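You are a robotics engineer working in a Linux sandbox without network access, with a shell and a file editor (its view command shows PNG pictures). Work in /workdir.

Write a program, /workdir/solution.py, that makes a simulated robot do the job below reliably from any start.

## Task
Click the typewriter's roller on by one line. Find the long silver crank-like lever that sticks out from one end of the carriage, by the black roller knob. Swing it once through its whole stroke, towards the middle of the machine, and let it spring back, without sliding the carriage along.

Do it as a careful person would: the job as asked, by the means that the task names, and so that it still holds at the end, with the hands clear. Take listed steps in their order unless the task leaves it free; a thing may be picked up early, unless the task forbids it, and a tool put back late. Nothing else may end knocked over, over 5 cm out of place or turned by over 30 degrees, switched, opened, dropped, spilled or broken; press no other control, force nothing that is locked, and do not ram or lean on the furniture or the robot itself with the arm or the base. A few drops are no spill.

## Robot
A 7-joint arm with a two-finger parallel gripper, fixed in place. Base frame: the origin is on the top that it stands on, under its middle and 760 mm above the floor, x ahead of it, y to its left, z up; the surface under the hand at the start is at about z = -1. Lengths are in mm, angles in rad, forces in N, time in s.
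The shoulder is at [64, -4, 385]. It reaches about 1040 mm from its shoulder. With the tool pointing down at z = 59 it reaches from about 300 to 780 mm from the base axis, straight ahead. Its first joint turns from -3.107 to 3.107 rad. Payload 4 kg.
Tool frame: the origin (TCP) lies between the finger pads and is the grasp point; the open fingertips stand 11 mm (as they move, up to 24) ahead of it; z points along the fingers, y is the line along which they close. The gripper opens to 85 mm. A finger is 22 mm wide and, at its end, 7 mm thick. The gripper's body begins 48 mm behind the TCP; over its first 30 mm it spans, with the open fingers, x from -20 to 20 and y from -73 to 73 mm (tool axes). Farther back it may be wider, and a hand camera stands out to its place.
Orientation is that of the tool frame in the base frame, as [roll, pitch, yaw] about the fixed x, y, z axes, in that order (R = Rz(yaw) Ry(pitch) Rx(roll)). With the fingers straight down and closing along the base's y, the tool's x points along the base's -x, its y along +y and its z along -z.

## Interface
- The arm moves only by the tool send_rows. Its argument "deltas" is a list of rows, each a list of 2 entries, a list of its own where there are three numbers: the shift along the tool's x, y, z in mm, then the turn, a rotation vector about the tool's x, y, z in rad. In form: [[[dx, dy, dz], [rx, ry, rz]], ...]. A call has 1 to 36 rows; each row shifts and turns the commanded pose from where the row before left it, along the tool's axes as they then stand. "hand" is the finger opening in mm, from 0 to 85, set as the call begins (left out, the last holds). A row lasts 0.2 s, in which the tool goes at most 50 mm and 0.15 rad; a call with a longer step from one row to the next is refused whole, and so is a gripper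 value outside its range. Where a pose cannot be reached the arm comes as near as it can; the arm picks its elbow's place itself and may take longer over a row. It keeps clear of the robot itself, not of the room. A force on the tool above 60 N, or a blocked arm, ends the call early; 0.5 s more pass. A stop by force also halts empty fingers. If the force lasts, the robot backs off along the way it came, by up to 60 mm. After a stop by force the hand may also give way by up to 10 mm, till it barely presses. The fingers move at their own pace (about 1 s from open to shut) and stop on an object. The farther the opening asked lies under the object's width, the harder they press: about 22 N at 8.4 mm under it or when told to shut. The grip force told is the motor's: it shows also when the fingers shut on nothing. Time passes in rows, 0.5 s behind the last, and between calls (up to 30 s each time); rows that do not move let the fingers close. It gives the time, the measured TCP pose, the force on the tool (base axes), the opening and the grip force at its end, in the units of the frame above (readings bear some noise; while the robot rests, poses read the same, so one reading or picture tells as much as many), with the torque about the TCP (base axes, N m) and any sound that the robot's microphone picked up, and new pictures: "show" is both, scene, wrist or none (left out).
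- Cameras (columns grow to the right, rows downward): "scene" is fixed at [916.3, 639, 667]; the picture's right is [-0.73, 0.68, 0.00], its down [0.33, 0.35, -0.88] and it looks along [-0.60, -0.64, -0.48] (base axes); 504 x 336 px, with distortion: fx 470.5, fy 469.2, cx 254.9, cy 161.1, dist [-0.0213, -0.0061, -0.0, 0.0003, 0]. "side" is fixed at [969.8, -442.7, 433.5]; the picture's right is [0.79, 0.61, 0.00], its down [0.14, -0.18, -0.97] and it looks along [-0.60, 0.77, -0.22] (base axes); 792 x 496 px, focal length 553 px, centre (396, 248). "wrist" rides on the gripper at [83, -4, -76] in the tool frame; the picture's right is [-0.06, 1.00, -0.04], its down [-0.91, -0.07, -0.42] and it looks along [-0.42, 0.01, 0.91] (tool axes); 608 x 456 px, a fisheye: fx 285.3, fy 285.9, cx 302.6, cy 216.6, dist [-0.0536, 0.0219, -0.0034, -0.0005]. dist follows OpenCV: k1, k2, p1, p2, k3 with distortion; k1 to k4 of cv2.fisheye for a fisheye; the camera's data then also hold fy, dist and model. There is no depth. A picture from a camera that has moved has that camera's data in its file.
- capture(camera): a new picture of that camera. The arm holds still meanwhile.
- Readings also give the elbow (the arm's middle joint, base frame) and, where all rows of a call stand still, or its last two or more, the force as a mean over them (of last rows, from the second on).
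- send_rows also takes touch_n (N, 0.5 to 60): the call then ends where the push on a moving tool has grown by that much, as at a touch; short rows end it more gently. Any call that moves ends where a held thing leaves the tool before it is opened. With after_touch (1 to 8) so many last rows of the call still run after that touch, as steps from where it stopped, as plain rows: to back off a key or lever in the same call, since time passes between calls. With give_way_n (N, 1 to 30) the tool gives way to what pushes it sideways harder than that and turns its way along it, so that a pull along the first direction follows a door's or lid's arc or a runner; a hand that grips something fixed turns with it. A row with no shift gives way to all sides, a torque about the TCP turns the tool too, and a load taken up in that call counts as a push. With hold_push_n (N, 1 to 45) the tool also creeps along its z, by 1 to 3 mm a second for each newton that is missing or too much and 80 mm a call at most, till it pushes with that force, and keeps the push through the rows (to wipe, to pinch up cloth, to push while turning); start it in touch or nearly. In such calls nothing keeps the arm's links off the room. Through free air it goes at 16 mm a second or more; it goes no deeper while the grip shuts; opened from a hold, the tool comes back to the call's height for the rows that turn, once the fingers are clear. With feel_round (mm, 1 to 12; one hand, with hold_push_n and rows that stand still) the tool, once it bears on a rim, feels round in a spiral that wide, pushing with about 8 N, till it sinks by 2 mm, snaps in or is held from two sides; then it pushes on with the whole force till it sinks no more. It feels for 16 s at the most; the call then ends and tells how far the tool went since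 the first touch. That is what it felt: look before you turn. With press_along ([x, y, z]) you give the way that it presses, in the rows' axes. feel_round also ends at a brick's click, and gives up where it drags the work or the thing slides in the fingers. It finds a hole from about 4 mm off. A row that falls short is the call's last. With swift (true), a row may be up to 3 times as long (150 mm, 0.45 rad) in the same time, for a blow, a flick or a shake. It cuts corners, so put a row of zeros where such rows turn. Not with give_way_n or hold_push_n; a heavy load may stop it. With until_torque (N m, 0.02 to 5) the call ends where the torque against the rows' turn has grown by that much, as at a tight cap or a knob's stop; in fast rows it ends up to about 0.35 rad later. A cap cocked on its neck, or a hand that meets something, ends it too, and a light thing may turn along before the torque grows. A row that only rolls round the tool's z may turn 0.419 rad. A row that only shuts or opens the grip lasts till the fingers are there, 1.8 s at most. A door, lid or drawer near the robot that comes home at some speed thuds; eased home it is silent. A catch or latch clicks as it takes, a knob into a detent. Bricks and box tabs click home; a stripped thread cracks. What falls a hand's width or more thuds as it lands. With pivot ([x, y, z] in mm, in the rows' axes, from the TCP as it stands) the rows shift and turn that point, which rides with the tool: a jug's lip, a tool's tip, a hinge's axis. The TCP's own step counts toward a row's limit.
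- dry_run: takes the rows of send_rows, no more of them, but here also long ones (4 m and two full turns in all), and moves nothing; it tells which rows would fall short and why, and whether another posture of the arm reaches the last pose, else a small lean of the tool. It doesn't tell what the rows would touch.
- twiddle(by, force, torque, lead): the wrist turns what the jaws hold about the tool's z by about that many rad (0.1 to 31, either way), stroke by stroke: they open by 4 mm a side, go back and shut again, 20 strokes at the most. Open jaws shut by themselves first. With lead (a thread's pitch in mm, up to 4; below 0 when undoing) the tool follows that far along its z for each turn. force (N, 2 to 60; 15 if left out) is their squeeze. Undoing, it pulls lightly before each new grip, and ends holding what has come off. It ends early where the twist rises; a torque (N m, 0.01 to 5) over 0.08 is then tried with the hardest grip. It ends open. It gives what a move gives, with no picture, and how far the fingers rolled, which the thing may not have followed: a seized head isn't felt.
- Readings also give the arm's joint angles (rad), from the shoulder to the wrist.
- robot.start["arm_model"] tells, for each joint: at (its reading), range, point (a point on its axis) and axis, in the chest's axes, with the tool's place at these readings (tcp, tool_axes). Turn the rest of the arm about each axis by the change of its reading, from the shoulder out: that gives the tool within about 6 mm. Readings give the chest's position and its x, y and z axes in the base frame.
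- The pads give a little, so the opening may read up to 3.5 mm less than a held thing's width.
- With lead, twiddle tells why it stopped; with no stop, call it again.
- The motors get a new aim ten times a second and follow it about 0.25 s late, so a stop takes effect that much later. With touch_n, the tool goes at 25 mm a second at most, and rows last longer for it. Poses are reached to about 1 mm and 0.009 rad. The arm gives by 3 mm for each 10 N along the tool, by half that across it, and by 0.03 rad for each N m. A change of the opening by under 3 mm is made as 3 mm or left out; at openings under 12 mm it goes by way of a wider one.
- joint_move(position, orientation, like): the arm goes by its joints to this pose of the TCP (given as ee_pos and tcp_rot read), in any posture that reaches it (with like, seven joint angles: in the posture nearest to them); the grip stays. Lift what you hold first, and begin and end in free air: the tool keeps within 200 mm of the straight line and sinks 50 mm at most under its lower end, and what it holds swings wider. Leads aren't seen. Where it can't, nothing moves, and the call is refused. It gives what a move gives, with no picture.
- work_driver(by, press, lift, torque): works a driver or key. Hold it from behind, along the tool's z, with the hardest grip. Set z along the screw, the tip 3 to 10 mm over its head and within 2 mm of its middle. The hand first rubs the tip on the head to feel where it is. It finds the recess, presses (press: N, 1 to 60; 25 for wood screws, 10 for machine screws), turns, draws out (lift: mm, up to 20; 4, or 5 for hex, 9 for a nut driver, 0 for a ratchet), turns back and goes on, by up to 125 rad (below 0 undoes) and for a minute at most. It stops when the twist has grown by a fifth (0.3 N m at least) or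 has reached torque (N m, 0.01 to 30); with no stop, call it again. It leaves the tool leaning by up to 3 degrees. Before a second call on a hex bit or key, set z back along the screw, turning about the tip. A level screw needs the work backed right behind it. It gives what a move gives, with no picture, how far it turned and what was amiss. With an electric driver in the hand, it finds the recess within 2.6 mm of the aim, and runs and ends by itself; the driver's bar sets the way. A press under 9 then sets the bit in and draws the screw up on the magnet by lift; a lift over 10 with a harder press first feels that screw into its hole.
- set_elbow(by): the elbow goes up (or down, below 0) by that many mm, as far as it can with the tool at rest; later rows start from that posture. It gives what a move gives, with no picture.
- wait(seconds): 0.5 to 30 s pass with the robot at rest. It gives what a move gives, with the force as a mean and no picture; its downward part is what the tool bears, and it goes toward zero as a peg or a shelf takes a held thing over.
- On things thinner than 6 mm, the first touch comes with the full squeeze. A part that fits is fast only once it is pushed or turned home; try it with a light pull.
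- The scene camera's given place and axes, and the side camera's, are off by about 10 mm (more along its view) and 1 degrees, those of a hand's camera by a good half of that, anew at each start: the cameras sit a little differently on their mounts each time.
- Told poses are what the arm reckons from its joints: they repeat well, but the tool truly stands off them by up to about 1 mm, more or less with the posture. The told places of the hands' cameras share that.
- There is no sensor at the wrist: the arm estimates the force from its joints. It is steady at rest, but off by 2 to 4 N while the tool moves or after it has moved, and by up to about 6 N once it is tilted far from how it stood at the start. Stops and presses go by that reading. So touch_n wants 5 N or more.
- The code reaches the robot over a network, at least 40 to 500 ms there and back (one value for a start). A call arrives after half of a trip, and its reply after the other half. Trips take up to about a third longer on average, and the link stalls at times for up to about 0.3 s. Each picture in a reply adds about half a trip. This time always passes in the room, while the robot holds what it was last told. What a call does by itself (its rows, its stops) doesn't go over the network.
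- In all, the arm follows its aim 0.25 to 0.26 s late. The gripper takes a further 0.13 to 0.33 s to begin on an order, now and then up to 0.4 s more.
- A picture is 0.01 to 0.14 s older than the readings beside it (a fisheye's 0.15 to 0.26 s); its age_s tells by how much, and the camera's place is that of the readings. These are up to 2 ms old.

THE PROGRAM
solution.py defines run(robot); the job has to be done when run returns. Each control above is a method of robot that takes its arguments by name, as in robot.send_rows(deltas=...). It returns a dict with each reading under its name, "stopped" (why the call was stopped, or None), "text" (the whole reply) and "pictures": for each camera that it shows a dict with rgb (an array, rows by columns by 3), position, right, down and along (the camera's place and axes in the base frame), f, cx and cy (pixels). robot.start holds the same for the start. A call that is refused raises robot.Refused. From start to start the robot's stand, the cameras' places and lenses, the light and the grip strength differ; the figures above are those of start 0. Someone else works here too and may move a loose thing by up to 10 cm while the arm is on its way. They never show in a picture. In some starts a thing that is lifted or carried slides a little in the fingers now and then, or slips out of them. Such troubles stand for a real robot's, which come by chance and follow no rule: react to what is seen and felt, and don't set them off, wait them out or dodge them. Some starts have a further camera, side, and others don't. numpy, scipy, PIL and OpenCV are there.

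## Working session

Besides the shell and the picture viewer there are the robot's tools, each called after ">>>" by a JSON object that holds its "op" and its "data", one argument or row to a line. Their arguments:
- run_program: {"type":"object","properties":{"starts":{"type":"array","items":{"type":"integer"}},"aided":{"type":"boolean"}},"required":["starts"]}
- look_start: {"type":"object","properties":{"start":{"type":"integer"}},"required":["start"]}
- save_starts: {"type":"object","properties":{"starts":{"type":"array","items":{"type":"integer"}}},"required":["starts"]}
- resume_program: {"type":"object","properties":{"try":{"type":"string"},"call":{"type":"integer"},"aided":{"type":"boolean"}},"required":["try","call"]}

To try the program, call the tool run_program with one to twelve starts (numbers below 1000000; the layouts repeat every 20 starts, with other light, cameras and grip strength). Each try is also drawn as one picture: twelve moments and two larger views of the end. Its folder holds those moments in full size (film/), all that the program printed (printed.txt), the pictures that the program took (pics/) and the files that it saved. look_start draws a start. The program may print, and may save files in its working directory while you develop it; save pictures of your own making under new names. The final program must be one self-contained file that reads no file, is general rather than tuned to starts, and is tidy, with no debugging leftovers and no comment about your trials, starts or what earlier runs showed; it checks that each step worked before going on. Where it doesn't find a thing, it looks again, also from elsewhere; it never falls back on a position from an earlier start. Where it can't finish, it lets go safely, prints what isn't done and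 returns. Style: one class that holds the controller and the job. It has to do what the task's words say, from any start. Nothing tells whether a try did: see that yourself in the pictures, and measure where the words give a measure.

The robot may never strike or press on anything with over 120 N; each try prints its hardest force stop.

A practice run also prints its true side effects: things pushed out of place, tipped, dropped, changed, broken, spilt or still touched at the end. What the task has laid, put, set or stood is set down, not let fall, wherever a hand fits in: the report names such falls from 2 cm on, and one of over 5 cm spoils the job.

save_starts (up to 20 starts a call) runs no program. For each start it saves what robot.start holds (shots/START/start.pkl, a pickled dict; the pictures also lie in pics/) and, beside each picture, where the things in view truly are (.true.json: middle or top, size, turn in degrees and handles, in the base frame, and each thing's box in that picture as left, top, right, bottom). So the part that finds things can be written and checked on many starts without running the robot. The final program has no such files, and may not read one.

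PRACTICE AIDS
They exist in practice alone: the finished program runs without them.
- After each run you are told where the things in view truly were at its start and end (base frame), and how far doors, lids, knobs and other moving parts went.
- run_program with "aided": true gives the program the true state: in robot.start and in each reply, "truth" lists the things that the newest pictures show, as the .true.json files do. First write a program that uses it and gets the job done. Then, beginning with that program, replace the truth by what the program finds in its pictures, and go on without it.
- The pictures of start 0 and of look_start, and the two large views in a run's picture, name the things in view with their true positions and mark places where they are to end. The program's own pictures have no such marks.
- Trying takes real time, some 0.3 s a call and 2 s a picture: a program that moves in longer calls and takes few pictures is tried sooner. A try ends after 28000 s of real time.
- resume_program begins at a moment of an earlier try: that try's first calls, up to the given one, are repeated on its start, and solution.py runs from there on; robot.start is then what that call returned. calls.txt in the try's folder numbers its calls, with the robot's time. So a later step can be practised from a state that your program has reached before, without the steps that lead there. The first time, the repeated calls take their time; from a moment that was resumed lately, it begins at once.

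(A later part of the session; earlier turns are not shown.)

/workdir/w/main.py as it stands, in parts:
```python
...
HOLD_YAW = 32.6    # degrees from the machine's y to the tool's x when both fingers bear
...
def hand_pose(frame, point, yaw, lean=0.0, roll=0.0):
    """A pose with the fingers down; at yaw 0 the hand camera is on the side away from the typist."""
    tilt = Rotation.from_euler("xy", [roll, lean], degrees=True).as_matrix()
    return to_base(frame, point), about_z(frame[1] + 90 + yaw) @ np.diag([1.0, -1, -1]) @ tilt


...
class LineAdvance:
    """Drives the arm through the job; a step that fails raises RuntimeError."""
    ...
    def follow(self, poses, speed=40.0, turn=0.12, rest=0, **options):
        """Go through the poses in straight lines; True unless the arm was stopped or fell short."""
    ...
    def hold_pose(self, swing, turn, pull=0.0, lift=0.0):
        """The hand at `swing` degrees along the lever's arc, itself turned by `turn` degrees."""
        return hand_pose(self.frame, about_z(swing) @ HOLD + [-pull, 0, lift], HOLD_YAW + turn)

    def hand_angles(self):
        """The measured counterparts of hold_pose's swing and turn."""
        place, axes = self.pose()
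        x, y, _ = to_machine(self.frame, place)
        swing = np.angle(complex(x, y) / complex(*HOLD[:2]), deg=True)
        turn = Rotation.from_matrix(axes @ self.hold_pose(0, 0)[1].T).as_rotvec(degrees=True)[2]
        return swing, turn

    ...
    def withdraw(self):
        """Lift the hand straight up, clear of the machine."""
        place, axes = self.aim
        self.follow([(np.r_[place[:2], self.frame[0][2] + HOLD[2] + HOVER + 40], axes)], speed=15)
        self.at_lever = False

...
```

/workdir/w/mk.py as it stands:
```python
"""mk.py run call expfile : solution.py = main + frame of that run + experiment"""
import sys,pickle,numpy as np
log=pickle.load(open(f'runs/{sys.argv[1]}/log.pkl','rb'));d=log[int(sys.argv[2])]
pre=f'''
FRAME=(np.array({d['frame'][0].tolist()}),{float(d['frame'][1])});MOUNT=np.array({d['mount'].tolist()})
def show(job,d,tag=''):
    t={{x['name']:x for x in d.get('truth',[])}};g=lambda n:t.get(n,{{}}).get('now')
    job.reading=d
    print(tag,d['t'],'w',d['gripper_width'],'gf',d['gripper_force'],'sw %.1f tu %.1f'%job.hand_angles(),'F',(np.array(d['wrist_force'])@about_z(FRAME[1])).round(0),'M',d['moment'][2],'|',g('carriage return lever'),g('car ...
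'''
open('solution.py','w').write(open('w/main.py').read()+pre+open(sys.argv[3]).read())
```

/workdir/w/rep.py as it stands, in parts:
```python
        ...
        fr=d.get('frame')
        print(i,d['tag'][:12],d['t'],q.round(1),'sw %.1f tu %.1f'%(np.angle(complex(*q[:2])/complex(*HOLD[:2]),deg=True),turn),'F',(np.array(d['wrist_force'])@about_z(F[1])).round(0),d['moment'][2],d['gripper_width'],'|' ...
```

View /workdir/w/a.png

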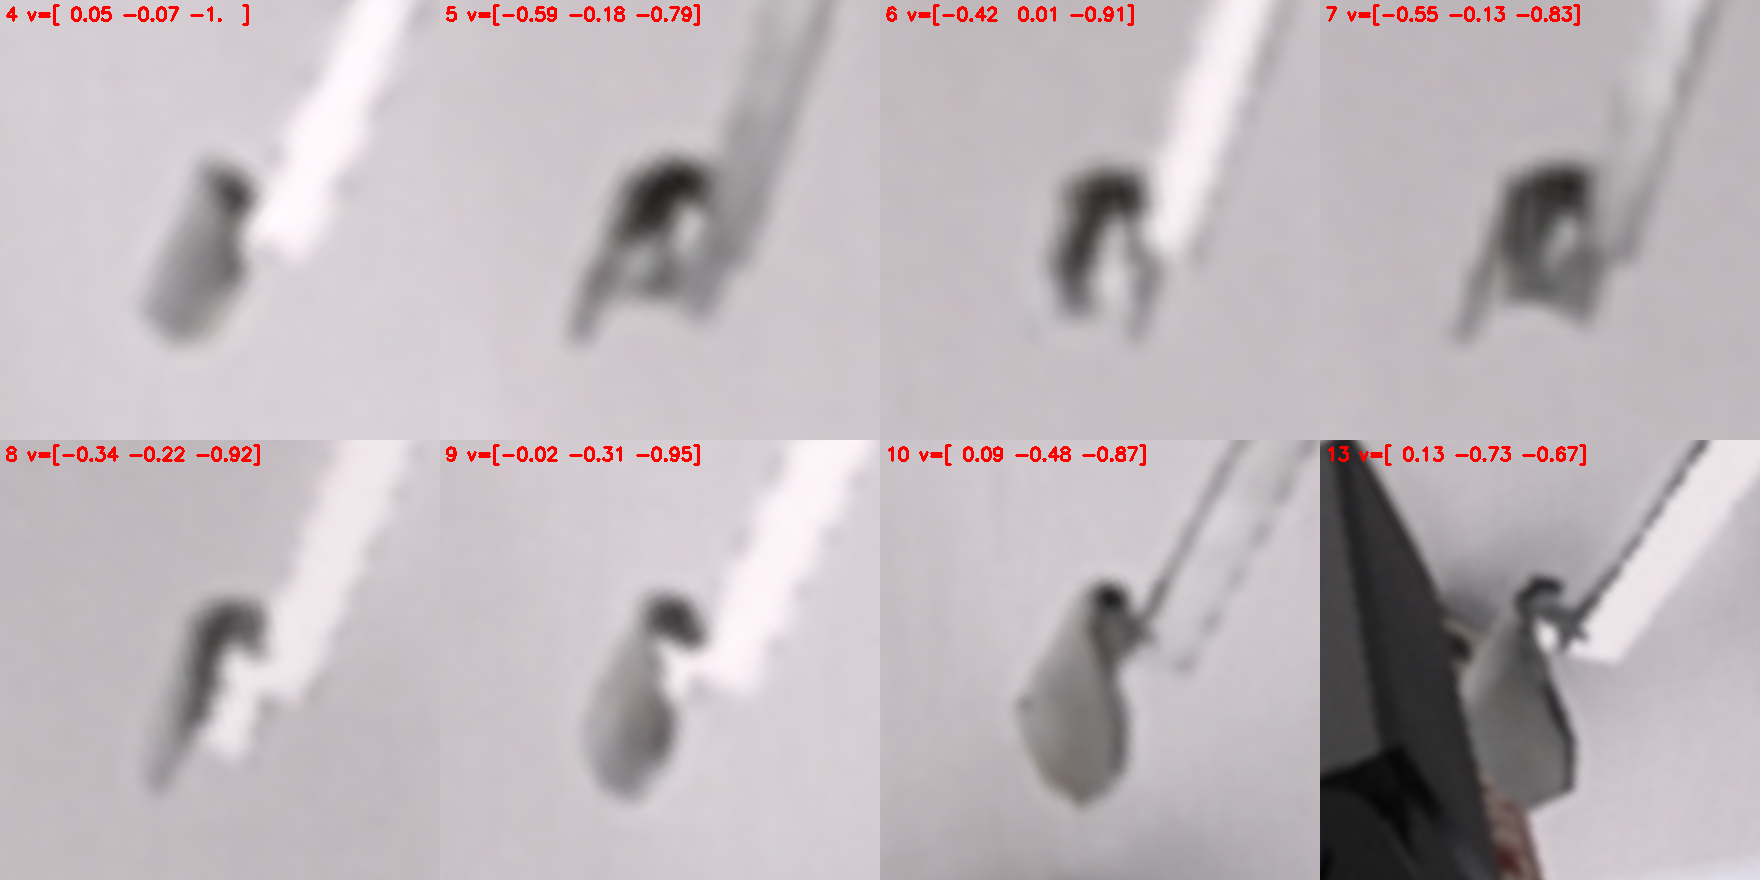

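```bash
cd /workdir && sed -i "s/d\['moment'\]\[2\],d\['gripper_width'\],/(np.array(d['moment'])@about_z(F[1])).round(1),d['gripper_width'],d['gripper_force'],/" w/rep.py && python3 w/rep.py runs/010_start9 runs/011_start8 runs/011_start15 runs/011_start2 runs/011_start1| grep -E "runs|swing|let_back" | cut -c1-150; cat w/exp2.py | head -60
```

```text
runs/010_start9
14 swing 37.2 [-32.7 -57.7  14.8] sw -0.1 tu -6.8 F [-3.  1.  2.] [-0.3 -0.2  0.1] 48.5 0.1 | -0.0 [0. 0. 0.] -59.0   
15 swing 38.1 [-34.1 -57.4  14.9] sw -1.3 tu -4.9 F [-1.  2. -0.] [-0.4  0.   0. ] 48.5 0.1 | -0.0 [0. 0. 0.] -59.0   
16 swing 39.1 [-33.8 -57.7  14.6] sw -0.9 tu -3.1 F [ 3. -0.  1.] [-0.4 -0.   0. ] 48.7 1.2 | -0.0 [0. 0. 0.] -59.0   
17 swing 40.0 [-33.2 -57.3  13.8] sw -0.6 tu -1.7 F [ 2. -2. -0.] [-0.2 -0.1 -0.4] 49.9 2.9 | 0.1 [0. 0. 0.] -59.0   
18 swing 41.0 [-30.5 -58.8  13.5] sw 2.0 tu 1.4 F [2. 0. 1.] [-0.4  0.  -0.4] 50.4 4.0 | 2.9 [0. 0. 0.] -59.0   
19 swing 42.0 [-28.1 -60.3  13.6] sw 4.4 tu 4.1 F [ 0. -1.  0.] [-0.2 -0.  -0.4] 50.4 4.3 | 5.4 [0. 0. 0.] -59.0   
20 swing 42.9 [-24.5 -61.7  13.5] sw 7.7 tu 7.5 F [ 1. -1.  1.] [-0.1 -0.1 -0.3] 50.9 5.0 | 8.6 [0. 0. 0.] -59.0   
21 swing 43.9 [-21.6 -62.8  13.4] sw 10.4 tu 10.3 F [2. 0. 2.] [-0.4  0.1 -0.4] 50.9 5.0 | 11.4 [0. 0. 0.] -59.0   
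22 swing 44.9 [-18.5 -63.8  13.6] sw 13.2 tu 13.1 F [ 3. -1.  2.] [-0.3  0.2 -0.5] 50.9 5.2 | 14.1 [-1.  0.  0.] -59.0   
23 swing 45.8 [-15.2 -64.7  13.3] sw 16.2 tu 16.3 F [-0. -0.  2.] [-0.2 -0.1 -0.6] 50.9 4.8 | 17.3 [-1.  0.  0.] -59.0   
24 swing 46.8 [-12.  -65.3  13.2] sw 19.0 tu 19.3 F [ 0. -1.  1.] [-0.2 -0.2 -0.5] 51.1 5.6 | 20.1 [-1.  0.  0.] -59.0   
25 swing 47.7 [ -9.4 -65.6  13.2] sw 21.2 tu 21.9 F [-1.  1.  1.] [-0.4 -0.2 -0.4] 51.1 6.2 | 22.5 [-1.  0.  0.] -59.0   
26 swing 48.7 [ -6.1 -65.9  13.4] sw 24.1 tu 24.9 F [3. 0. 0.] [-0.3  0.1 -0.7] 51.6 6.3 | 25.5 [-1.  0.  0.] -59.0   
27 swing 50.1 [ -1.2 -64.2  14.2] sw 28.3 tu 27.0 F [5. 1. 1.] [-0.2  0.  -1. ] 47.3 16.9 | 30.0 [-1.  0.  0.] -59.0   ['heard: thud']
28 let_back 53.0 [-36.1 -55.2  15. ] sw -3.8 tu -8.9 F [0. 2. 2.] [-0.3 -0.   0. ] 48.5 0.8 | -0.0 [-1.  0.  0.] -59.0  stopped in row 13: the held th
runs/011_start8
14 swing 39.6 [-32.3 -59.1  15.5] sw 0.7 tu -6.6 F [ 0. -2. -0.] [ 0.2 -0.1  0. ] 48.5 0.1 | -0.0 [0. 0. 0.] -59.0   
15 swing 40.8 [-33.1 -58.3  15.6] sw -0.2 tu -4.7 F [ 0. -1.  0.] [ 0.3 -0.2 -0.1] 48.5 0.0 | -0.0 [0. 0. 0.] -59.0   
16 swing 41.8 [-33.2 -58.9  15.3] sw 0.0 tu -2.9 F [ 3. -4.  1.] [ 0.3 -0.1 -0.1] 48.8 0.6 | -0.0 [0. 0. 0.] -59.0   
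17 swing 42.9 [-32.8 -59.5  15.3] sw 0.5 tu -1.6 F [ 3. -5.  2.] [ 0.3 -0.1 -0.6] 49.1 1.2 | 0.6 [0. 0. 0.] -59.0   
18 swing 44.0 [-29.4 -61.2  15.3] sw 3.8 tu 1.8 F [ 3. -2.  0.] [ 0.1  0.  -0.5] 49.1 1.8 | 3.8 [0. 0. 0.] -59.0   
19 swing 45.1 [-26.9 -62.5  15.3] sw 6.1 tu 4.4 F [ 1. -5.  1.] [ 0.3 -0.  -0.5] 49.1 2.0 | 6.4 [0. 0. 0.] -59.0   
20 swing 46.2 [-23.4 -63.5  15.1] sw 9.2 tu 7.5 F [ 3. -5.  0.] [ 0.1 -0.1 -0.5] 49.1 1.4 | 9.4 [0. 0. 0.] -59.0   
21 swing 47.3 [-20.  -65.1  15.3] sw 12.3 tu 10.6 F [ 2. -4.  1.] [ 0.3  0.  -0.4] 49.1 1.5 | 12.5 [0. 0. 0.] -59.0   
22 swing 48.4 [-16.5 -65.8  15.2] sw 15.3 tu 13.6 F [ 3. -3. -1.] [-0.1  0.1 -0.5] 49.6 2.2 | 15.4 [0. 0. 0.] -59.0   
23 swing 49.5 [-13.4 -66.5  15.1] sw 18.0 tu 16.4 F [ 3. -2.  0.] [-0.   0.1 -0.5] 49.6 2.5 | 18.2 [0. 0. 0.] -59.0   
24 swing 50.6 [-10.1 -67.1  15.2] sw 20.8 tu 19.3 F [ 3. -2.  0.] [-0.1  0.1 -0.7] 49.6 2.5 | 21.0 [0. 0. 0.] -59.0   
25 swing 51.7 [ -6.6 -67.3  15.1] sw 23.8 tu 22.3 F [ 2. -3.  1.] [-0.1  0.  -0.7] 49.6 2.1 | 24.0 [0. 0. 0.] -59.0   
26 swing 52.8 [ -3.4 -67.4  15. ] sw 26.5 tu 25.2 F [ 3. -4.  0.] [ 0.1  0.  -0.6] 49.6 2.2 | 26.8 [0. 0. 0.] -59.0   
27 swing 54.1 [ -2.2 -67.6  15. ] sw 27.5 tu 26.2 F [ 2. -5.  2.] [ 0.1 -0.  -0.7] 49.6 2.2 | 27.8 [0. 0. 0.] -59.0   
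28 swing 55.5 [ -1.  -67.6  15.2] sw 28.5 tu 27.2 F [ 2. -4.  0.] [ 0.1 -0.1 -0.8] 49.6 3.2 | 28.9 [0. 0. 0.] -59.0   ['heard: thud']
29 swing 56.8 [ -0.  -67.4  14.9] sw 29.4 tu 28.0 F [ 4. -4.  2.] [ 0.1  0.1 -0.9] 49.6 2.9 | 29.6 [0. 0. 0.] -59.0   
30 swing 58.0 [  0.6 -67.4  14.8] sw 29.9 tu 28.7 F [ 3. -3.  0.] [ 0.   0.2 -1. ] 50.0 3.5 | 30.0 [0. 0. 0.] -59.0   
31 swing 59.3 [  0.6 -67.4  14.8] sw 29.9 tu 28.9 F [ 1. -4. -0.] [ 0.1  0.3 -1.4] 50.0 2.6 | 30.0 [0. 0. 0.] -59.0   
32 let_back 62.5 [-35.7 -58.4  15.3] sw -2.0 tu -7.2 F [ 0. -2.  0.] [ 0.3  0.1 -0.2] 48.5 0.0 | -0.0 [0. 0. 0.] -59.0  stopped in row 13: the held th
runs/011_start15
14 swing 35.3 [-32.7 -58.7  15.7] sw 0.3 tu -6.0 F [ 2.  1. -1.] [-0.2  0.1  0.1] 48.5 0.1 | -0.0 [0. 0. 0.] -59.0   
15 swing 36.4 [-34.6 -58.5  15.5] sw -1.2 tu -4.3 F [ 2.  0. -1.] [ 0.1  0.1 -0.1] 48.5 0.1 | -0.0 [0. 0. 0.] -59.0   
16 swing 37.5 [-34.5 -58.9  15.5] sw -0.9 tu -2.7 F [ 6. -2.  1.] [-0.   0.1 -0.2] 48.8 2.2 | -0.0 [0. 0. 0.] -59.0   
17 swing 39.2 [-33.2 -58.8  15. ] sw -0.1 tu -1.3 F [ 6. -2. -1.] [-0.2  0.1 -0.6] 48.8 1.0 | 0.9 [0. 0. 0.] -59.0   
18 swing 40.7 [-26.8 -57.8  16.7] sw 4.5 tu 0.9 F [10. -1.  3.] [-0.  -0.2 -0.9] 44.0 18.6 | 6.1 [0. 0. 0.] -59.0   
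19 swing 41.8 [-25.5 -60.9  15.9] sw 6.7 tu 4.7 F [3. 2. 0.] [-0.2  0.1 -0.5] 47.4 9.8 | 7.8 [-1. -1.  0.] -59.0   
20 swing 42.9 [-22.8 -62.   15.9] sw 9.2 tu 7.5 F [ 4.  2. -0.] [-0.4  0.2 -0.6] 47.4 10.3 | 10.4 [-1. -1.  0.] -59.0   
21 swing 43.9 [-20.  -63.2  15.9] sw 11.8 tu 10.2 F [5. 2. 1.] [-0.5  0.2 -0.8] 47.4 9.9 | 13.2 [-1. -1.  0.] -59.0   
22 swing 45.0 [-16.8 -63.9  15.8] sw 14.6 tu 13.3 F [ 5. -0.  2.] [-0.2  0.2 -0.8] 47.4 10.1 | 16.3 [-1. -1.  0.] -59.0   
23 swing 46.0 [-13.3 -64.8  15.6] sw 17.8 tu 16.4 F [ 4. -1.  2.] [-0.3  0.  -0.9] 47.4 9.7 | 19.2 [-1. -1.  0.] -59.0   
24 swing 47.1 [-10.3 -65.2  15.9] sw 20.4 tu 19.2 F [4. 0. 0.] [-0.3  0.  -0.8] 47.4 9.7 | 22.0 [-1. -1.  0.] -59.0   
25 swing 48.1 [ -7.3 -65.7  16. ] sw 23.1 tu 22.0 F [4. 1. 1.] [-0.3  0.  -0.8] 47.4 10.0 | 24.8 [-1. -1.  0.] -59.0   
26 swing 49.4 [ -3.9 -65.9  15.6] sw 26.0 tu 25.1 F [ 4. -1.  1.] [-0.   0.1 -1. ] 47.4 10.2 | 27.8 [-1. -1.  0.] -59.0   
27 swing 50.7 [ -2.8 -66.1  15.8] sw 26.9 tu 25.9 F [ 4. -1.  1.] [-0.   0.1 -1. ] 47.4 10.0 | 28.7 [-1. -1.  0.] -59.0   ['heard: thud']
28 swing 51.9 [ -2.  -65.9  15.7] sw 27.6 tu 27.0 F [ 3. -1.  1.] [-0.2 -0.1 -0.9] 47.4 10.4 | 29.6 [-1. -1.  0.] -59.0   
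29 swing 53.7 [ -4.9 -66.9  15. ] sw 25.2 tu 29.3 F [-1. -0.  1.] [-0.2  0.4 -0.5] 57.0 8.0 | 26.1 [-1. -1.  0.] -58.3   
30 swing 55.5 [ -3.5 -65.2  15.9] sw 26.4 tu 29.3 F [ 5.  2. -0.] [-0.1  0.1 -1. ] 52.5 13.8 | 28.5 [-2. -1.  0.] -59.0   
31 swing 56.7 [ -2.1 -64.4  16.1] sw 27.5 tu 29.5 F [5. 3. 1.] [-0.1  0.2 -1.2] 50.0 17.0 | 30.0 [-2. -1.  0.] -59.0   
32 let_back 59.1 [-23.5 -54.4  16.1] sw 6.1 tu 8.6 F [2. 2. 0.] [ 0.2  0.1 -0.3] 48.1 0.1 | 7.5 [-2. -2.  0.] -59.0  stopped in row 7: the held thing 
runs/011_start2
14 swing 38.5 [-31.5 -59.5  16.3] sw 1.5 tu -6.5 F [-1. -0.  0.] [ 0.2 -0.  -0. ] 48.4 0.5 | 0.0 [0. 0. 0.] -59.0   
15 swing 39.5 [-32.6 -59.7  16.2] sw 0.7 tu -4.6 F [ 0. -1.  1.] [ 0.2  0.  -0. ] 48.4 0.0 | -0.0 [0. 0. 0.] -59.0   
16 swing 40.5 [-33.2 -59.5  16.1] sw 0.2 tu -2.8 F [ 3. -3.  1.] [ 0.2  0.1 -0.1] 48.4 1.3 | -0.0 [0. 0. 0.] -59.0   
17 swing 41.6 [-32.6 -59.7  15.8] sw 0.7 tu -1.5 F [ 5. -3.  1.] [-0.   0.  -0.5] 49.2 4.2 | 0.7 [0. 0. 0.] -59.0   
18 swing 43.1 [-28.2 -60.5  16.1] sw 4.4 tu 1.2 F [ 4. -3. -1.] [ 0.  -0.2 -0.5] 47.2 7.6 | 4.7 [0. 0. 0.] -59.0   
19 swing 44.1 [-25.  -62.2  16.1] sw 7.5 tu 4.4 F [ 2. -1.  0.] [-0.2 -0.3 -0.5] 47.2 7.7 | 7.9 [0. 0. 0.] -59.0   
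20 swing 45.1 [-21.9 -63.5  16.2] sw 10.4 tu 7.4 F [ 3.  1. -0.] [-0.4 -0.1 -0.5] 47.2 7.6 | 10.9 [0. 0. 0.] -59.0   
21 swing 46.1 [-18.3 -64.3  16. ] sw 13.5 tu 10.5 F [ 4. -1. -0.] [-0.2 -0.1 -0.5] 47.2 7.0 | 14.1 [0. 0. 0.] -59.0   
22 swing 47.2 [-15.4 -65.2  16.2] sw 16.1 tu 13.3 F [ 3. -1. -1.] [-0.1 -0.1 -0.5] 46.8 6.8 | 16.9 [0. 0. 0.] -59.0   
23 swing 48.2 [-12.3 -65.9  16.2] sw 18.9 tu 16.3 F [ 3. -2.  0.] [ 0.  -0.2 -0.5] 46.8 7.1 | 19.8 [-1. -1.  0.] -59.0   
24 swing 49.2 [ -8.8 -66.3  16. ] sw 21.8 tu 19.2 F [ 3. -1. -0.] [ 0.1 -0.  -0.5] 46.8 7.0 | 22.7 [-1. -1.  0.] -59.0   
25 swing 50.7 [ -5.3 -66.9  15.8] sw 24.8 tu 22.4 F [ 1.  2. -1.] [-0.2 -0.3 -0.5] 46.8 7.1 | 25.9 [-1. -1.  0.] -59.0   
26 swing 51.7 [ -2.  -67.1  16. ] sw 27.7 tu 25.5 F [ 2. -0.  0.] [-0.1 -0.2 -0.6] 47.2 6.9 | 28.9 [-1. -1.  0.] -59.0   
27 swing 53.0 [ -0.9 -67.   16. ] sw 28.6 tu 26.3 F [1. 1. 0.] [-0.1 -0.2 -0.6] 47.2 7.4 | 29.7 [-1. -1.  0.] -59.0   
28 swing 54.2 [ -0.6 -67.1  16. ] sw 28.8 tu 26.9 F [1. 2. 0.] [-0.1 -0.1 -0.9] 47.2 7.4 | 30.0 [-1. -1.  0.] -59.0   
29 swing 55.4 [ -0.7 -67.5  16. ] sw 28.8 tu 27.3 F [1. 3. 0.] [-0.1 -0.  -1.1] 47.6 9.1 | 30.0 [-1. -1.  0.] -59.0   
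30 let_back 58.4 [-35.9 -59.8  15.7] sw -1.6 tu -10.8 F [-0. -1. -1.] [ 0.2 -0.1 -0.1] 48.4 0.1 | -0.0 [-2. -1.  0.] -59.0  stopped in row 13: the hel
runs/011_start1
14 swing 40.9 [-32.7 -57.8  15.3] sw -0.1 tu -6.4 F [-1. -1.  1.] [ 0.2 -0.5  0. ] 48.4 0.1 | -0.0 [0. 0. 0.] -59.0   
15 swing 42.0 [-34.3 -57.9  15.5] sw -1.3 tu -4.6 F [-0. -1.  2.] [ 0.3 -0.2 -0. ] 48.4 0.0 | -0.0 [0. 0. 0.] -59.0   
16 swing 43.2 [-34.  -58.1  15.5] sw -1.0 tu -2.7 F [ 3. -3.  3.] [ 0.2 -0.2 -0.1] 48.4 1.1 | -0.0 [-0.  1.  0.] -59.0   
17 swing 44.4 [-33.8 -58.4  15.4] sw -0.7 tu -1.4 F [ 4. -4.  4.] [ 0.2 -0.2 -0.6] 49.2 2.5 | 0.3 [-0.  1.  0.] -59.0   
18 swing 45.6 [-30.7 -59.7  15. ] sw 2.1 tu 1.5 F [ 2. -3.  3.] [ 0.1 -0.3 -0.6] 49.2 2.9 | 3.3 [-0.  1.  0.] -59.0   
19 swing 46.8 [-27.9 -61.1  15.3] sw 4.8 tu 4.4 F [ 1. -1.  2.] [-0.2 -0.4 -0.7] 49.2 2.9 | 6.0 [-0.  1.  0.] -59.0   
20 swing 48.0 [-24.8 -62.3  15.2] sw 7.7 tu 7.3 F [ 0. -1.  2.] [-0.3 -0.4 -0.6] 49.2 3.4 | 8.8 [-0.  1.  0.] -59.0   
21 swing 49.3 [-22.1 -63.2  15.1] sw 10.1 tu 10.1 F [ 1. -2.  2.] [-0.3 -0.2 -0.8] 49.2 3.2 | 11.6 [-0.  1.  0.] -59.0   
22 swing 50.4 [-18.8 -64.4  15.3] sw 13.1 tu 13.0 F [ 2. -2.  2.] [-0.3 -0.2 -0.8] 49.6 3.3 | 14.4 [-1.  1.  0.] -59.0   
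23 swing 51.6 [-15.8 -65.1  15.3] sw 15.7 tu 16.0 F [ 1. -3.  1.] [-0.  -0.3 -0.8] 49.6 3.6 | 17.4 [-1.  1.  0.] -59.0   
24 swing 53.4 [-13.  -65.7  15. ] sw 18.2 tu 18.9 F [ 2. -2.  2.] [-0.4 -0.  -0.8] 49.6 16.9 | 19.9 [-1.  1.  0.] -59.0   
25 swing 55.1 [ -9.4 -66.   15.1] sw 21.3 tu 22.0 F [ 2. -1.  2.] [-0.2 -0.  -1. ] 49.2 20.3 | 23.1 [-1.  1.  0.] -59.0   
26 swing 56.3 [ -6.3 -66.5  15.1] sw 23.9 tu 24.6 F [ 0. -1.  2.] [-0.1 -0.2 -1.1] 49.2 19.1 | 25.7 [-2.  1.  0.] -59.0   
27 swing 57.5 [ -3.1 -66.8  15.3] sw 26.7 tu 27.5 F [ 0. -2.  1.] [ 0.  -0.2 -1.2] 49.2 18.3 | 28.5 [-2.  1.  0.] -59.0   ['heard: thud']
28 swing 58.9 [ -2.4 -66.6  15.3] sw 27.3 tu 28.5 F [ 0. -2.  2.] [-0.1 -0.3 -1.1] 49.2 19.3 | 29.5 [-2.  1.  0.] -59.0   
29 swing 60.3 [ -1.9 -66.6  15.3] sw 27.7 tu 29.1 F [ 0. -3.  1.] [-0.1 -0.3 -1.3] 49.2 18.7 | 30.0 [-2.  1.  0.] -59.0   
30 swing 61.6 [ -2.  -66.7  15.3] sw 27.6 tu 29.4 F [-1. -4.  0.] [ 0.2 -0.2 -2.1] 49.2 18.7 | 30.0 [-2. -0.  0.] -59.0   
31 let_back 64.8 [-37.7 -58.8  15.2] sw -3.3 tu -6.2 F [ 1. -1. -1.] [ 0.2 -0.2 -0. ] 46.4 0.3 | -0.0 [-3. -0.  0.] -59.0  stopped in row 13: the held
def run(robot):
    a=Arm(robot); a.keep('start')
    L,C=truth(robot.start)
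    yaw=np.arctan2(C['axis'][1],C['axis'][0]); P=np.array(L['pivot']); T=lambda q:P+rz(yaw)@np.array(q,float)
    w=robot.start['pictures']['wrist']; cam=a.R.T@(w['position']-a.p)
    try:
        a.joint(T([120,-120,300]),yaw+np.pi/2)
        a.move(a.p,still=2,show='wrist');a.keep('over')
        for c,yw,tx,ty in [((60,-30,250),0,0,0),((-20,-20,170),0,0,0),((-90,-20,160),45,0,0),((-110,-50,160),90,0,0),((-80,-110,160),130,0,0),((-130,-40,110),90,0,-20),((-150,-40,60),90,0,-45),((-130,-40,130),90,0,-20),((-30,-40,170),90,0,20),((-30,-40,170),0,0,20),((-30,-50,160),0,0,0),((-80,-20,160),0,-20,0),((30,-20,200),-30,0,0),((10,-70,200),0,15,15)]:
            R=down(yaw+np.radians(90+yw))@Rot.from_euler('xy',[tx,ty],degrees=True).as_matrix()
            p=T(c)-R@cam
            q=rz(-yaw)@(p-P)
            if q[2]<55: print('skip',c,q); continue
            a.move(p,R,still=2,show='wrist');a.keep('v'); print(c,np.round(q),np.round(a.last['ee_pos']-a.p,1),a.last['wrist_force'])
    finally: a.save()
```

```bash
cd /workdir && ls runs; for r in 004 005 006; do echo == $r; cut -c1-170 runs/${r}_start0/printed.txt | head -40; done
```

```text
002_start13
003_start0
004_start0
005_start0
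006_start0
009_start13
009_start3
009_start9
010_start0
010_start16
010_start3
010_start9
011_start1
011_start10
011_start11
011_start12
011_start14
011_start15
011_start2
011_start4
011_start5
011_start6
011_start7
011_start8
012_start12
013_start12
014_start12
== 004
(60, -30, 250) [  65. -113.  173.] [-0.3  0.4 -0.1] [-2.4, -3.0, -0.4]
(-20, -20, 170) [ -15. -103.   93.] [-0.3  0.1 -0.4] [-0.4, -1.5, 0.6]
(-90, -20, 160) [-28. -75.  83.] [-0.1  0.4 -0.1] [-1.7, -0.7, 1.3]
(-110, -50, 160) [-27. -45.  83.] [-0.1 -0.2  0.3] [-0.7, -1.5, 0.5]
(-80, -110, 160) [-20. -53.  83.] [ 0.2 -0.   0.4] [-1.3, -0.6, 2.2]
(-130, -40, 110) [-26. -35.  66.] [ 0.   0.1 -0.5] [-1.7, -2.1, 1.6]
(-150, -40, 60) [-37. -35.  64.] [-6.5 -5.2  1.1] [-1.3, -1.3, -0.2]
(-130, -40, 130) [-26. -35.  86.] [-10.8 -10.7  -2.9] [1.8, -0.5, 0.2]
(-30, -40, 170) [ 21. -35.  69.] [ -5.3  -4.8 -17.8] [0.7, 0.0, 1.7]
(-30, -40, 170) [-25. -91.  69.] [-7.  -6.5 -3.7] [-0.8, -1.9, 1.3]
(-30, -50, 160) [ -25. -133.   83.] [-9.7 -9.3 -3.7] [-0.9, -2.4, 1.5]
(-80, -20, 160) [ -48. -103.   89.] [-12.  -12.3   2.8] [-1.2, -0.8, 2.8]
(30, -20, 200) [ -7. -94. 123.] [-18.5 -18.7 -11.9] [-2.6, -1.1, 1.4]
(10, -70, 200) [  -5. -130.  105.] [-14.6 -14.6 -11.4] [-0.8, -2.6, 0.6]
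== 005
above 12.1 [ 0.5 -0.1  0.5] [ 0.2 -0.  -0.1] F [2.6 0.7 0.5] M [-0.09  0.42 -0.02] 24.8 0.0 lever -0.0 [683.0, 14.0, 138.0] -59.0 []
down 15.0 [ 0.6  0.3 -0.5] [ 0.2 -0.  -0.1] F [0.3 1.6 0.2] M [-0.44  0.06 -0.11] 24.8 0.1 lever -0.0 [683.0, 14.0, 138.0] -59.0 []
shut 17.1 [ 1.1  0.2 -0.4] [ 0.2 -0.2 -0.1] F [3.2 0.4 0.1] M [-0.55  0.15  0.01] 6.8 21.9 lever -0.0 [683.0, 14.0, 138.0] -59.0 []
t3 18.4 [-0.6  1.  -0.3] [ 0.3  0.1 -0.7] F [-0.4  3.5  0.7] M [-0.27  0.11 -0.47] 6.8 21.8 lever 1.3 [683.0, 14.0, 138.0] -59.0 []
t6 19.6 [-0.7  0.5 -0.4] [ 0.3  0.3 -0.6] F [-3.3  6.2  0.5] M [-0.85  0.06 -0.59] 6.8 21.6 lever 4.3 [683.0, 14.0, 138.0] -59.0 []
t9 20.9 [-0.8  0.5 -0.4] [ 0.1 -0.1 -0.7] F [-3.1  4.3  1.1] M [-0.19 -0.09 -0.45] 6.8 21.8 lever 7.1 [683.0, 14.0, 138.0] -59.0 []
t12 22.2 [-1.   0.1 -0.6] [ 0.3  0.3 -0.7] F [-2.1  5.   0. ] M [-0.51  0.26 -0.62] 6.8 22.1 lever 9.8 [683.0, 14.0, 138.0] -59.0 []
t15 23.5 [-1.  -0.5 -0.4] [ 0.1 -0.  -0.8] F [-2.2  3.7 -0.6] M [-0.38  0.3  -0.48] 7.2 21.9 lever 12.6 [682.0, 14.0, 138.0] -58.8 []
t18 24.8 [-1.7 -0.6 -0.3] [ 0.2  0.1 -0.9] F [-2.2  3.5 -1.6] M [-0.22  0.25 -0.67] 7.2 22.3 lever 14.9 [682.0, 14.0, 138.0] -58.7 []
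t21 26.0 [-1.4 -0.9 -0.4] [ 0.2 -0.  -1.1] F [-3.1  1.4 -0.8] M [ 0.26  0.09 -0.64] 7.6 21.5 lever 16.7 [681.0, 14.0, 138.0] -57.4 []
t24 27.3 [-1.5 -0.6 -0.2] [ 0.2  0.2 -0.8] F [-4.8  2.  -1.1] M [ 0.15 -0.1  -0.67] 8.5 21.1 lever 17.7 [679.0, 12.0, 138.0] -55.5 []
t27 28.6 [-1.3 -0.8 -0.5] [ 0.2 -0.  -1.2] F [-3.7  2.4 -1.7] M [ 0.1   0.05 -0.72] 9.2 21.9 lever 18.8 [678.0, 11.0, 138.0] -53.4 []
t30 29.8 [-1.1 -0.9 -0.3] [ 0.2  0.1 -1.1] F [-3.2  0.9 -1.9] M [ 0.43  0.14 -0.71] 10.1 21.6 lever 19.6 [676.0, 9.0, 138.0] -51.1 []
t32 30.9 [-2.  -1.3 -0.3] [ 0.1 -0.1 -1.2] F [-2.5 -0.6 -1.3] M [-0.18  0.31 -0.68] 10.8 21.8 lever 19.9 [675.0, 9.0, 138.0] -50.3 []
t34 32.0 [-1.5 -1.6 -0.3] [ 0.2 -0.  -1. ] F [-1.9  0.3 -1.3] M [-0.16  0.3  -0.63] 11.2 22.0 lever 20.8 [674.0, 8.0, 138.0] -48.7 []
t28 33.4 [-1.  -0.6 -0.3] [ 0.1  0.2 -0.6] F [-2.3  2.5  1.1] M [-0.45  0.32 -0.46] 11.5 22.0 lever 14.8 [674.0, 8.0, 138.0] -48.6 []
t20 34.9 [ 0.3  0.1 -0.3] [-0.1  0.  -1. ] F [1.3 2.7 1.6] M [ 0.12  0.16 -0.68] 10.8 22.4 lever 8.1 [674.0, 8.0, 138.0] -48.8 []
t10 36.6 [ 2.6  0.4 -0.2] [-0.1 -0.3 -0.9] F [5.7 2.8 1.6] M [-0.09  0.2  -0.61] 10.1 22.0 lever -0.0 [673.0, 9.0, 138.0] -48.8 []
t3 38.0 [ 8.8 -1.9 -0.2] [-0.3 -1.1 -1. ] F [16.9 -6.   5.3] M [ 0.02  0.18 -0.41] 6.8 21.4 lever -0.0 [674.0, 9.0, 138.0] -48.8 []
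t0 39.3 [10.9 -2.5 -0.6] [-0.4 -1.6 -0.2] F [21.  -6.8  6.1] M [-0.16  0.33  0.14] 6.8 21.8 lever -0.0 [675.0, 9.0, 138.0] -48.8 []
open 41.6 [11.  -2.4 -0.6] [-0.4 -1.6 -0.3] F [ 3.3 -0.2  1.4] M [-0.1   0.48  0.02] 25.2 0.1 lever -0.0 [675.0, 9.0, 138.0] -48.8 []
end 43.3 [-0.3 -0.8  0.2] [ 0.1 -0.1  0.2] F [1.8 0.3 2.8] M [-0.26  0.26 -0.15] 25.2 0.0 lever -0.0 [675.0, 9.0, 138.0] -48.8 []
== 006
above 12.1 [ 0.3 -0.3  0.2] [0.1 0.1 0. ] F [2.6 0.2 0.4] M -0.14 48.4 0.0 th 0.3 lever -0.0 [0. 0. 0.] -59.0 []
down 14.8 [0.4 0.3 0.2] [0.1 0.1 0. ] F [1.1 1.5 0.9] M -0.13 48.4 0.1 th 0.2 lever -0.0 [0. 0. 0.] -59.0 []
near 16.7 [ 0.4 -0.6  0.3] [-0.   0.  -0.1] F [ 3.5 -2.3  1.6] M -0.23 48.4 0.7 th -0.6 lever -0.0 [0. 0. 0.] -59.0 []
d0.0 17.6 [ 2.1 -1.3  0.3] [-0.1 -0.3 -1.3] F [ 6.8 -5.8  2.7] M -1.05 48.8 1.2 th 0.0 lever 0.9 [-1.  1.  0.] -59.0 []
d3.0 18.6 [ 1.1 -0.6  0.1] [-0.  -0.3 -1.7] F [ 4.1 -3.7  2.1] M -0.91 48.8 0.6 th 2.6 lever 3.4 [-1.  1.  0.] -59.0 []
d6.0 19.5 [ 1.5 -0.6  0.3] [-0.  -0.1 -1.7] F [ 4.7 -2.5  2.8] M -1.13 48.8 0.7 th 5.4 lever 6.3 [-1.  1.  0.] -59.0 []
d9.0 20.6 [ 1.3 -0.5  0.3] [ 0.1 -0.1 -1.9] F [ 4.2 -2.2  2.9] M -1.07 49.1 1.0 th 8.0 lever 9.1 [-1.  1.  0.] -59.0 []
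d12.0 21.6 [ 1.2 -0.6  0.4] [-0.1 -0.2 -2.2] F [ 5.  -2.   3.3] M -1.11 49.1 1.4 th 10.5 lever 11.8 [-1.  1.  0.] -59.0 []
d15.0 22.5 [ 1.9 -0.9  0.1] [ 0.1  0.1 -2.2] F [ 4.9 -3.1  2.7] M -1.17 49.1 0.8 th 13.7 lever 14.8 [-1.  1.  0.] -59.0 []
d18.0 23.6 [ 1.2 -0.4  0.3] [-0.  -0.1 -2.4] F [ 4.9 -2.7  1.8] M -1.22 49.1 0.9 th 16.0 lever 17.4 [-1.  1.  0.] -59.0 []
d21.0 24.5 [ 1.7 -0.7  0.3] [ 0.1 -0.3 -2.5] F [ 5.5 -3.3  0.7] M -1.37 49.1 0.6 th 18.9 lever 20.3 [-1.  1.  0.] -59.0 []
d24.0 25.6 [ 1.8 -0.7  0.3] [ 0.1 -0.1 -2.4] F [ 4.2 -2.8  0.1] M -1.55 49.1 0.9 th 21.8 lever 23.3 [-1.  1.  0.] -59.0 []
d27.0 26.6 [ 1.7 -0.6  0. ] [ 0.  -0.1 -2.5] F [ 3.8 -2.3  1.1] M -1.52 49.1 1.0 th 24.6 lever 26.1 [-1.  1.  0.] -59.0 []
d30.0 27.7 [ 1.5 -0.5  0. ] [ 0.  -0.1 -2.8] F [ 4.6 -3.4  1.4] M -1.48 49.1 0.4 th 27.2 lever 28.8 [-2.  1.  0.] -59.0 ['heard: thud']
d31.5 28.6 [ 1.6 -0.4  0.3] [ 0.  -0.1 -3. ] F [ 4.1 -3.9  1.5] M -1.64 49.1 1.0 th 28.4 lever 30.0 [-2.  1.  0.] -59.0 []
d33.0 29.4 [ 0.2 -0.6  0.3] [ 0.1  0.1 -4.3] F [ 2.  -4.4  1.1] M -2.31 49.1 0.6 th 28.4 lever 30.0 [-2.  1.  0.] -59.0 []
b28.0 30.5 [ 3.2 -0.6  0.2] [-0.  -0.2 -2.9] F [ 9.1 -5.1  3.7] M -1.65 49.1 1.2 th 24.5 lever 26.5 [-2.  1.  0.] -59.0 []
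b23.0 31.6 [ 2.2 -1.1  0.2] [ 0.  -0.1 -2.5] F [ 6.3 -2.7  3.2] M -1.43 49.1 1.3 th 19.8 lever 21.9 [-2.  1.  0.] -59.0 []
b18.0 32.6 [ 1.8 -1.1  0.4] [-0.   0.  -2.2] F [ 5.6 -2.1  3.5] M -1.36 49.1 1.1 th 14.9 lever 17.1 [-2.  1.  0.] -59.0 []
b13.0 33.7 [ 1.8 -1.1 -0.2] [-0.1 -0.2 -1.9] F [ 6.5 -3.6  4.4] M -1.14 49.7 1.4 th 10.0 lever 12.5 [-3.  1.  0.] -59.0 []
b8.0 34.7 [ 1.5 -1.2  0.1] [-0.2 -0.3 -1.8] F [ 4.8 -4.3  4.1] M -1.2 49.7 1.6 th 5.1 lever 7.6 [-3.  1.  0.] -59.0 []
b3.0 35.7 [ 1.7 -1.3  0. ] [-0.2 -0.2 -1.3] F [ 5.2 -5.1  4.4] M -1.01 49.7 2.3 th 0.4 lever 2.9 [-3.  1.  0.] -59.0 []
b-2.0 36.5 [-1.3 -0.1  0.1] [-0.1  0.  -0.3] F [-0.6  0.4  1. ] M -0.22 48.8 1.1 th -2.4 lever -0.0 [-3.  1.  0.] -59.0 []
b-7.0 37.3 [ 0.  -0.   0.1] [0.  0.2 0.1] F [ 2.6 -1.3 -0.1] M -0.18 48.4 0.0 th -1.4 lever -0.0 [-3.  1.  0.] -59.0 []
free 38.3 [ 0.4 -0.1  0.8] [0.  0.2 0.1] F [ 1.6  0.  -0.1] M -0.17 48.4 0.1 th 0.4 lever -0.0 [-3.  1.  0.] -59.0 []
end 40.0 [0.3 0.7 0.4] [0.  0.2 0.1] F [1.4 0.6 0.6] M -0.2 48.4 0.2 th -0.1 lever -0.0 [-3.  1.  0.] -59.0 []
```

```bash
cd /workdir && python3 - <<'E'
import pickle
for r in ('011_start4','011_start5','011_start1'):
    log=pickle.load(open(f'runs/{r}/log.pkl','rb'))
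    print(r,[(i,x['now']) for i,d in enumerate(log) for x in d.get('truth',[]) if 'lid' in x['name']])
E
cat > w/x3.py <<'E'
HOLD=np.array([-27.2,-50.1,19.0]);HOLD_YAW=-19.7
def run(robot):
    job=LineAdvance(robot);job.frame=FRAME
    job.aim=hand_pose(FRAME,[-33.0,-58.6,16+85],32.6-15)
    job.follow([job.hold_pose(-1,0,lift=85)]);job.follow([job.hold_pose(-1,0,lift=40)],speed=15)
    job.follow([job.hold_pose(-1,0)],speed=5,touch_n=7);show(job,job.reading,'down')
    job.follow([job.aim],hand=0);show(job,job.reading,'shut')
    aim,turn,swings=-1,0,[job.hand_angles()[0]]
    while turn<85:
        turn+=2.5;aim+=1.6*(swings[-1]-aim)
        job.follow([job.hold_pose(aim,turn)],turn=0.03);swings.append(job.hand_angles()[0]);show(job,job.reading,'aim %.1f'%aim)
        if swings[-1]>22 and swings[-1]-swings[-4]<0.5: break
    s=swings[-1]
    job.follow([job.hold_pose(s-1.2-k*2.9,turn-k*3) for k in range(1,11)],turn=0.07);show(job,job.reading,'back')
    job.follow([job.aim],hand=48);show(job,job.reading,'open')
    job.withdraw();show(job,job.reading,'up')
E
python3 w/mk.py 011_start12 13 w/x3.py
```

```text
011_start4 [(0, 88.2), (1, 88.2), (2, 88.2), (3, 88.2), (4, 88.2), (5, 88.2), (6, 88.2), (7, 88.2), (8, 88.2), (9, 88.2), (10, 88.2), (32, 89.0), (33, 89.0), (34, 89.0)]
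011_start5 [(0, 88.2), (1, 88.2), (2, 88.2), (3, 88.2), (4, 88.2), (5, 88.2), (6, 88.2), (7, 88.2), (8, 88.2), (9, 88.2), (10, 88.2), (32, 88.4), (33, 88.4), (34, 88.4), (35, 88.4)]
011_start1 [(1, 88.2), (2, 88.2), (3, 88.2), (4, 88.2), (5, 88.2), (6, 88.2), (7, 88.2), (8, 88.2), (9, 88.2), (10, 88.2), (32, 88.4), (33, 88.4), (34, 88.4), (35, 88.4)]
```

>>> {"op": "resume_program", "data": {
  "try": "011_start12",
  "call": 10,
  "aided": true
}}

```text
start 12: the program ran to its end; ended at 63 s after 23 calls; force stops 0; side effects: none; picture: runs/015_start12/film.png
truly, at the start (base frame, mm): carriage return lever middle [494.0, 453.0, 137.0], turned to -0.0 degrees (shut 0.0, open 30.0); carriage middle [535.0, 277.0, 97.0], slid to -59.0 (shut -102.0, open 101.0); ribbon cover lid middle [468.0, 225.0, 170.0], turned to 88.2 degrees (shut 0.0, open 89.0); paper bail middle [507.0, 276.0, 126.0], turned to -0.0 degrees (shut 0.0, open 70.0); thin ribbon spool middle [464.0, 319.0, 106.0], turned to -0.0 degrees (shut 0.0, open 360.0); line start margin stop middle [565.0, 403.0, 138.0], slid to 0.0 (shut 0.0, open 51.0); paper guide middle [552.0, 373.0, 123.0], slid to 12.0 (shut 0.0, open 30.0); carriage release lever middle [554.0, 412.0, 126.0], turned to -0.0 degrees (shut 0.0, open 16.0); thin spool ribbon middle [483.0, 274.0, 101.0], turned to -0.0 degrees (shut 0.0, open 10.0); platen knob middle [510.0, 280.0, 104.0], turned to 0.0 degrees (shut 0.0, open 360.0); letter q type bar middle [453.0, 295.0, 83.0], turned to 0.1 degrees (shut 0.0, open 131.0); letter a type bar middle [451.0, 293.0, 81.0], turned to 0.1 degrees (shut 0.0, open 131.0); two type bar middle [449.0, 291.0, 79.0], turned to 0.1 degrees (shut 0.0, open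 130.0); letter z type bar middle [447.0, 289.0, 77.0], turned to 0.1 degrees (shut 0.0, open 129.0); ribbon carrier middle [480.0, 224.0, 97.0], slid to -0.0 (shut 0.0, open 12.0); letter w type bar middle [445.0, 287.0, 75.0], turned to 0.1 degrees (shut 0.0, open 129.0)
truly, at the end (base frame, mm): carriage return lever middle [493.0, 454.0, 137.0], turned to -0.0 degrees (shut 0.0, open 30.0); carriage middle [535.0, 278.0, 97.0], slid to -59.0 (shut -102.0, open 101.0); line start margin stop middle [565.0, 404.0, 138.0], slid to 0.0 (shut 0.0, open 51.0); carriage release lever middle [553.0, 413.0, 126.0], turned to -0.0 degrees (shut 0.0, open 16.0); paper guide middle [552.0, 374.0, 123.0], slid to 12.0 (shut 0.0, open 30.0); thin ribbon spool middle [464.0, 320.0, 106.0], turned to -0.0 degrees (shut 0.0, open 360.0); paper bail middle [507.0, 277.0, 126.0], turned to -0.0 degrees (shut 0.0, open 70.0); touch control lever middle [418.0, 331.0, 90.0], slid to 9.0 (shut 0.0, open 40.0); platen knob middle [510.0, 281.0, 104.0], turned to 15.0 degrees (shut 0.0, open 360.0); thin spool ribbon middle [483.0, 275.0, 101.0], turned to -0.0 degrees (shut 0.0, open 10.0); ribbon cover lid middle [468.0, 227.0, 170.0], turned to 88.4 degrees (shut 0.0, open 89.0); letter q type bar middle [453.0, 296.0, 83.0], turned to 0.2 degrees (shut 0.0, open 131.0); letter a type bar middle [451.0, 294.0, 81.0], turned to 0.2 degrees (shut 0.0, open 131.0); two type bar middle [449.0, 292.0, 79.0], turned to 0.2 degrees (shut 0.0, open 130.0); letter z type bar middle [447.0, 290.0, 77.0], turned to 0.2 degrees (shut 0.0, open 129.0); letter w type bar middle [445.0, 288.0, 75.0], turned to 0.2 degrees (shut 0.0, open 129.0)
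truly, parts that move: carriage return lever turns from 0 (shut) to 30 (open) degrees: -0 at the start, -0 to 30 on the way, -0 at the end; carriage slides from -102 (shut) to 101 (open) mm: -59 at the start, -59 to -59 on the way, -59 at the end; ribbon cover lid turns from 0 (shut) to 89 (open) degrees: 88.2 at the start, 88.2 to 88.4 on the way, 88.4 at the end; paper bail turns from 0 (shut) to 70 (open) degrees: -0 at the start, -0 to -0 on the way, -0 at the end; thin ribbon spool turns from 0 (shut) to 360 (open) degrees: -0 at the start, -0 to -0 on the way, -0 at the end; line start margin stop slides from 0 (shut) to 51 (open) mm: 0 at the start, 0 to 0 on the way, 0 at the end; paper guide slides from 0 (shut) to 30 (open) mm: 12 at the start, 12 to 12 on the way, 12 at the end; carriage release lever turns from 0 (shut) to 16 (open) degrees: -0 at the start, -0 to -0 on the way, -0 at the end
down 38.3 w 48.3 gf 0.0 sw -1.4 tu 0.1 F [-1. -3.  1.] M 0.08 | -0.0 -59.0 0.0  
shut 40.0 w 6.8 gf 33.2 sw 0.1 tu -0.2 F [ 1. -4.  0.] M -0.17 | -0.0 -59.0 -0.0  
aim 0.8 41.0 w 6.8 gf 32.5 sw 2.0 tu 1.9 F [ 3. -4.  1.] M -0.58 | 1.9 -59.0 -0.0  
aim 2.7 42.0 w 6.8 gf 32.9 sw 4.3 tu 4.4 F [ 2. -4.  1.] M -0.42 | 4.2 -59.0 1.6  
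aim 5.2 43.0 w 6.8 gf 32.6 sw 6.4 tu 6.8 F [ 2. -1. -0.] M -0.42 | 6.6 -59.0 4.0  
aim 7.2 44.0 w 6.8 gf 33.0 sw 8.6 tu 9.1 F [ 2. -4.  1.] M -0.39 | 8.8 -59.0 6.2  
aim 9.4 45.0 w 6.8 gf 32.9 sw 11.2 tu 11.7 F [ 3. -6. -0.] M -0.58 | 11.4 -59.0 8.9  
aim 12.3 46.0 w 6.8 gf 32.5 sw 13.6 tu 14.0 F [ 3. -4.  1.] M -0.44 | 13.7 -59.0 13.5  
aim 14.4 47.0 w 6.8 gf 32.9 sw 15.8 tu 16.3 F [ 2. -1.  1.] M -0.36 | 16.1 -59.0 13.6  
aim 16.7 48.0 w 6.8 gf 32.0 sw 18.2 tu 19.0 F [ 3. -2.  1.] M -0.49 | 18.6 -59.0 15.0  
aim 19.1 49.0 w 6.8 gf 32.9 sw 20.8 tu 21.5 F [ 3. -4.  1.] M -0.63 | 21.1 -59.0 15.0  
aim 21.9 50.0 w 6.8 gf 32.9 sw 22.9 tu 23.9 F [ 1. -3.  2.] M -0.56 | 23.5 -59.0 15.0  
aim 23.6 51.1 w 6.8 gf 33.5 sw 25.4 tu 26.4 F [ 1. -3.  1.] M -0.72 | 25.7 -59.0 15.0  
aim 26.5 52.1 w 6.8 gf 32.7 sw 27.8 tu 29.0 F [ 1. -2. -1.] M -0.68 | 28.5 -59.0 15.0  
aim 28.5 53.1 w 7.1 gf 32.5 sw 29.4 tu 31.1 F [ 1. -2.  0.] M -0.79 | 30.0 -59.0 15.0  ['heard: thud']
aim 29.9 54.1 w 8.2 gf 33.3 sw 29.4 tu 33.3 F [-0. -1. -2.] M -0.86 | 30.0 -59.0 15.0  
aim 29.1 55.1 w 9.2 gf 32.1 sw 29.4 tu 36.0 F [-0. -1. -2.] M -0.89 | 30.0 -59.0 15.0  
aim 29.6 56.1 w 9.9 gf 32.4 sw 29.3 tu 38.4 F [-0. -2. -1.] M -0.96 | 30.0 -59.0 15.0  
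back 58.7 w 8.2 gf 33.0 sw 3.9 tu 8.7 F [11. -8.  4.] M -0.71 | 4.9 -59.0 15.0  
open 61.0 w 47.9 gf 0.1 sw 6.8 tu 7.9 F [-0. -3. -2.] M -0.04 | -0.0 -59.0 15.0  
up 63.4 w 47.9 gf 0.1 sw -1.3 tu 10.0 F [-0. -4. -1.] M -0.05 | -0.0 -59.0 15.0
```

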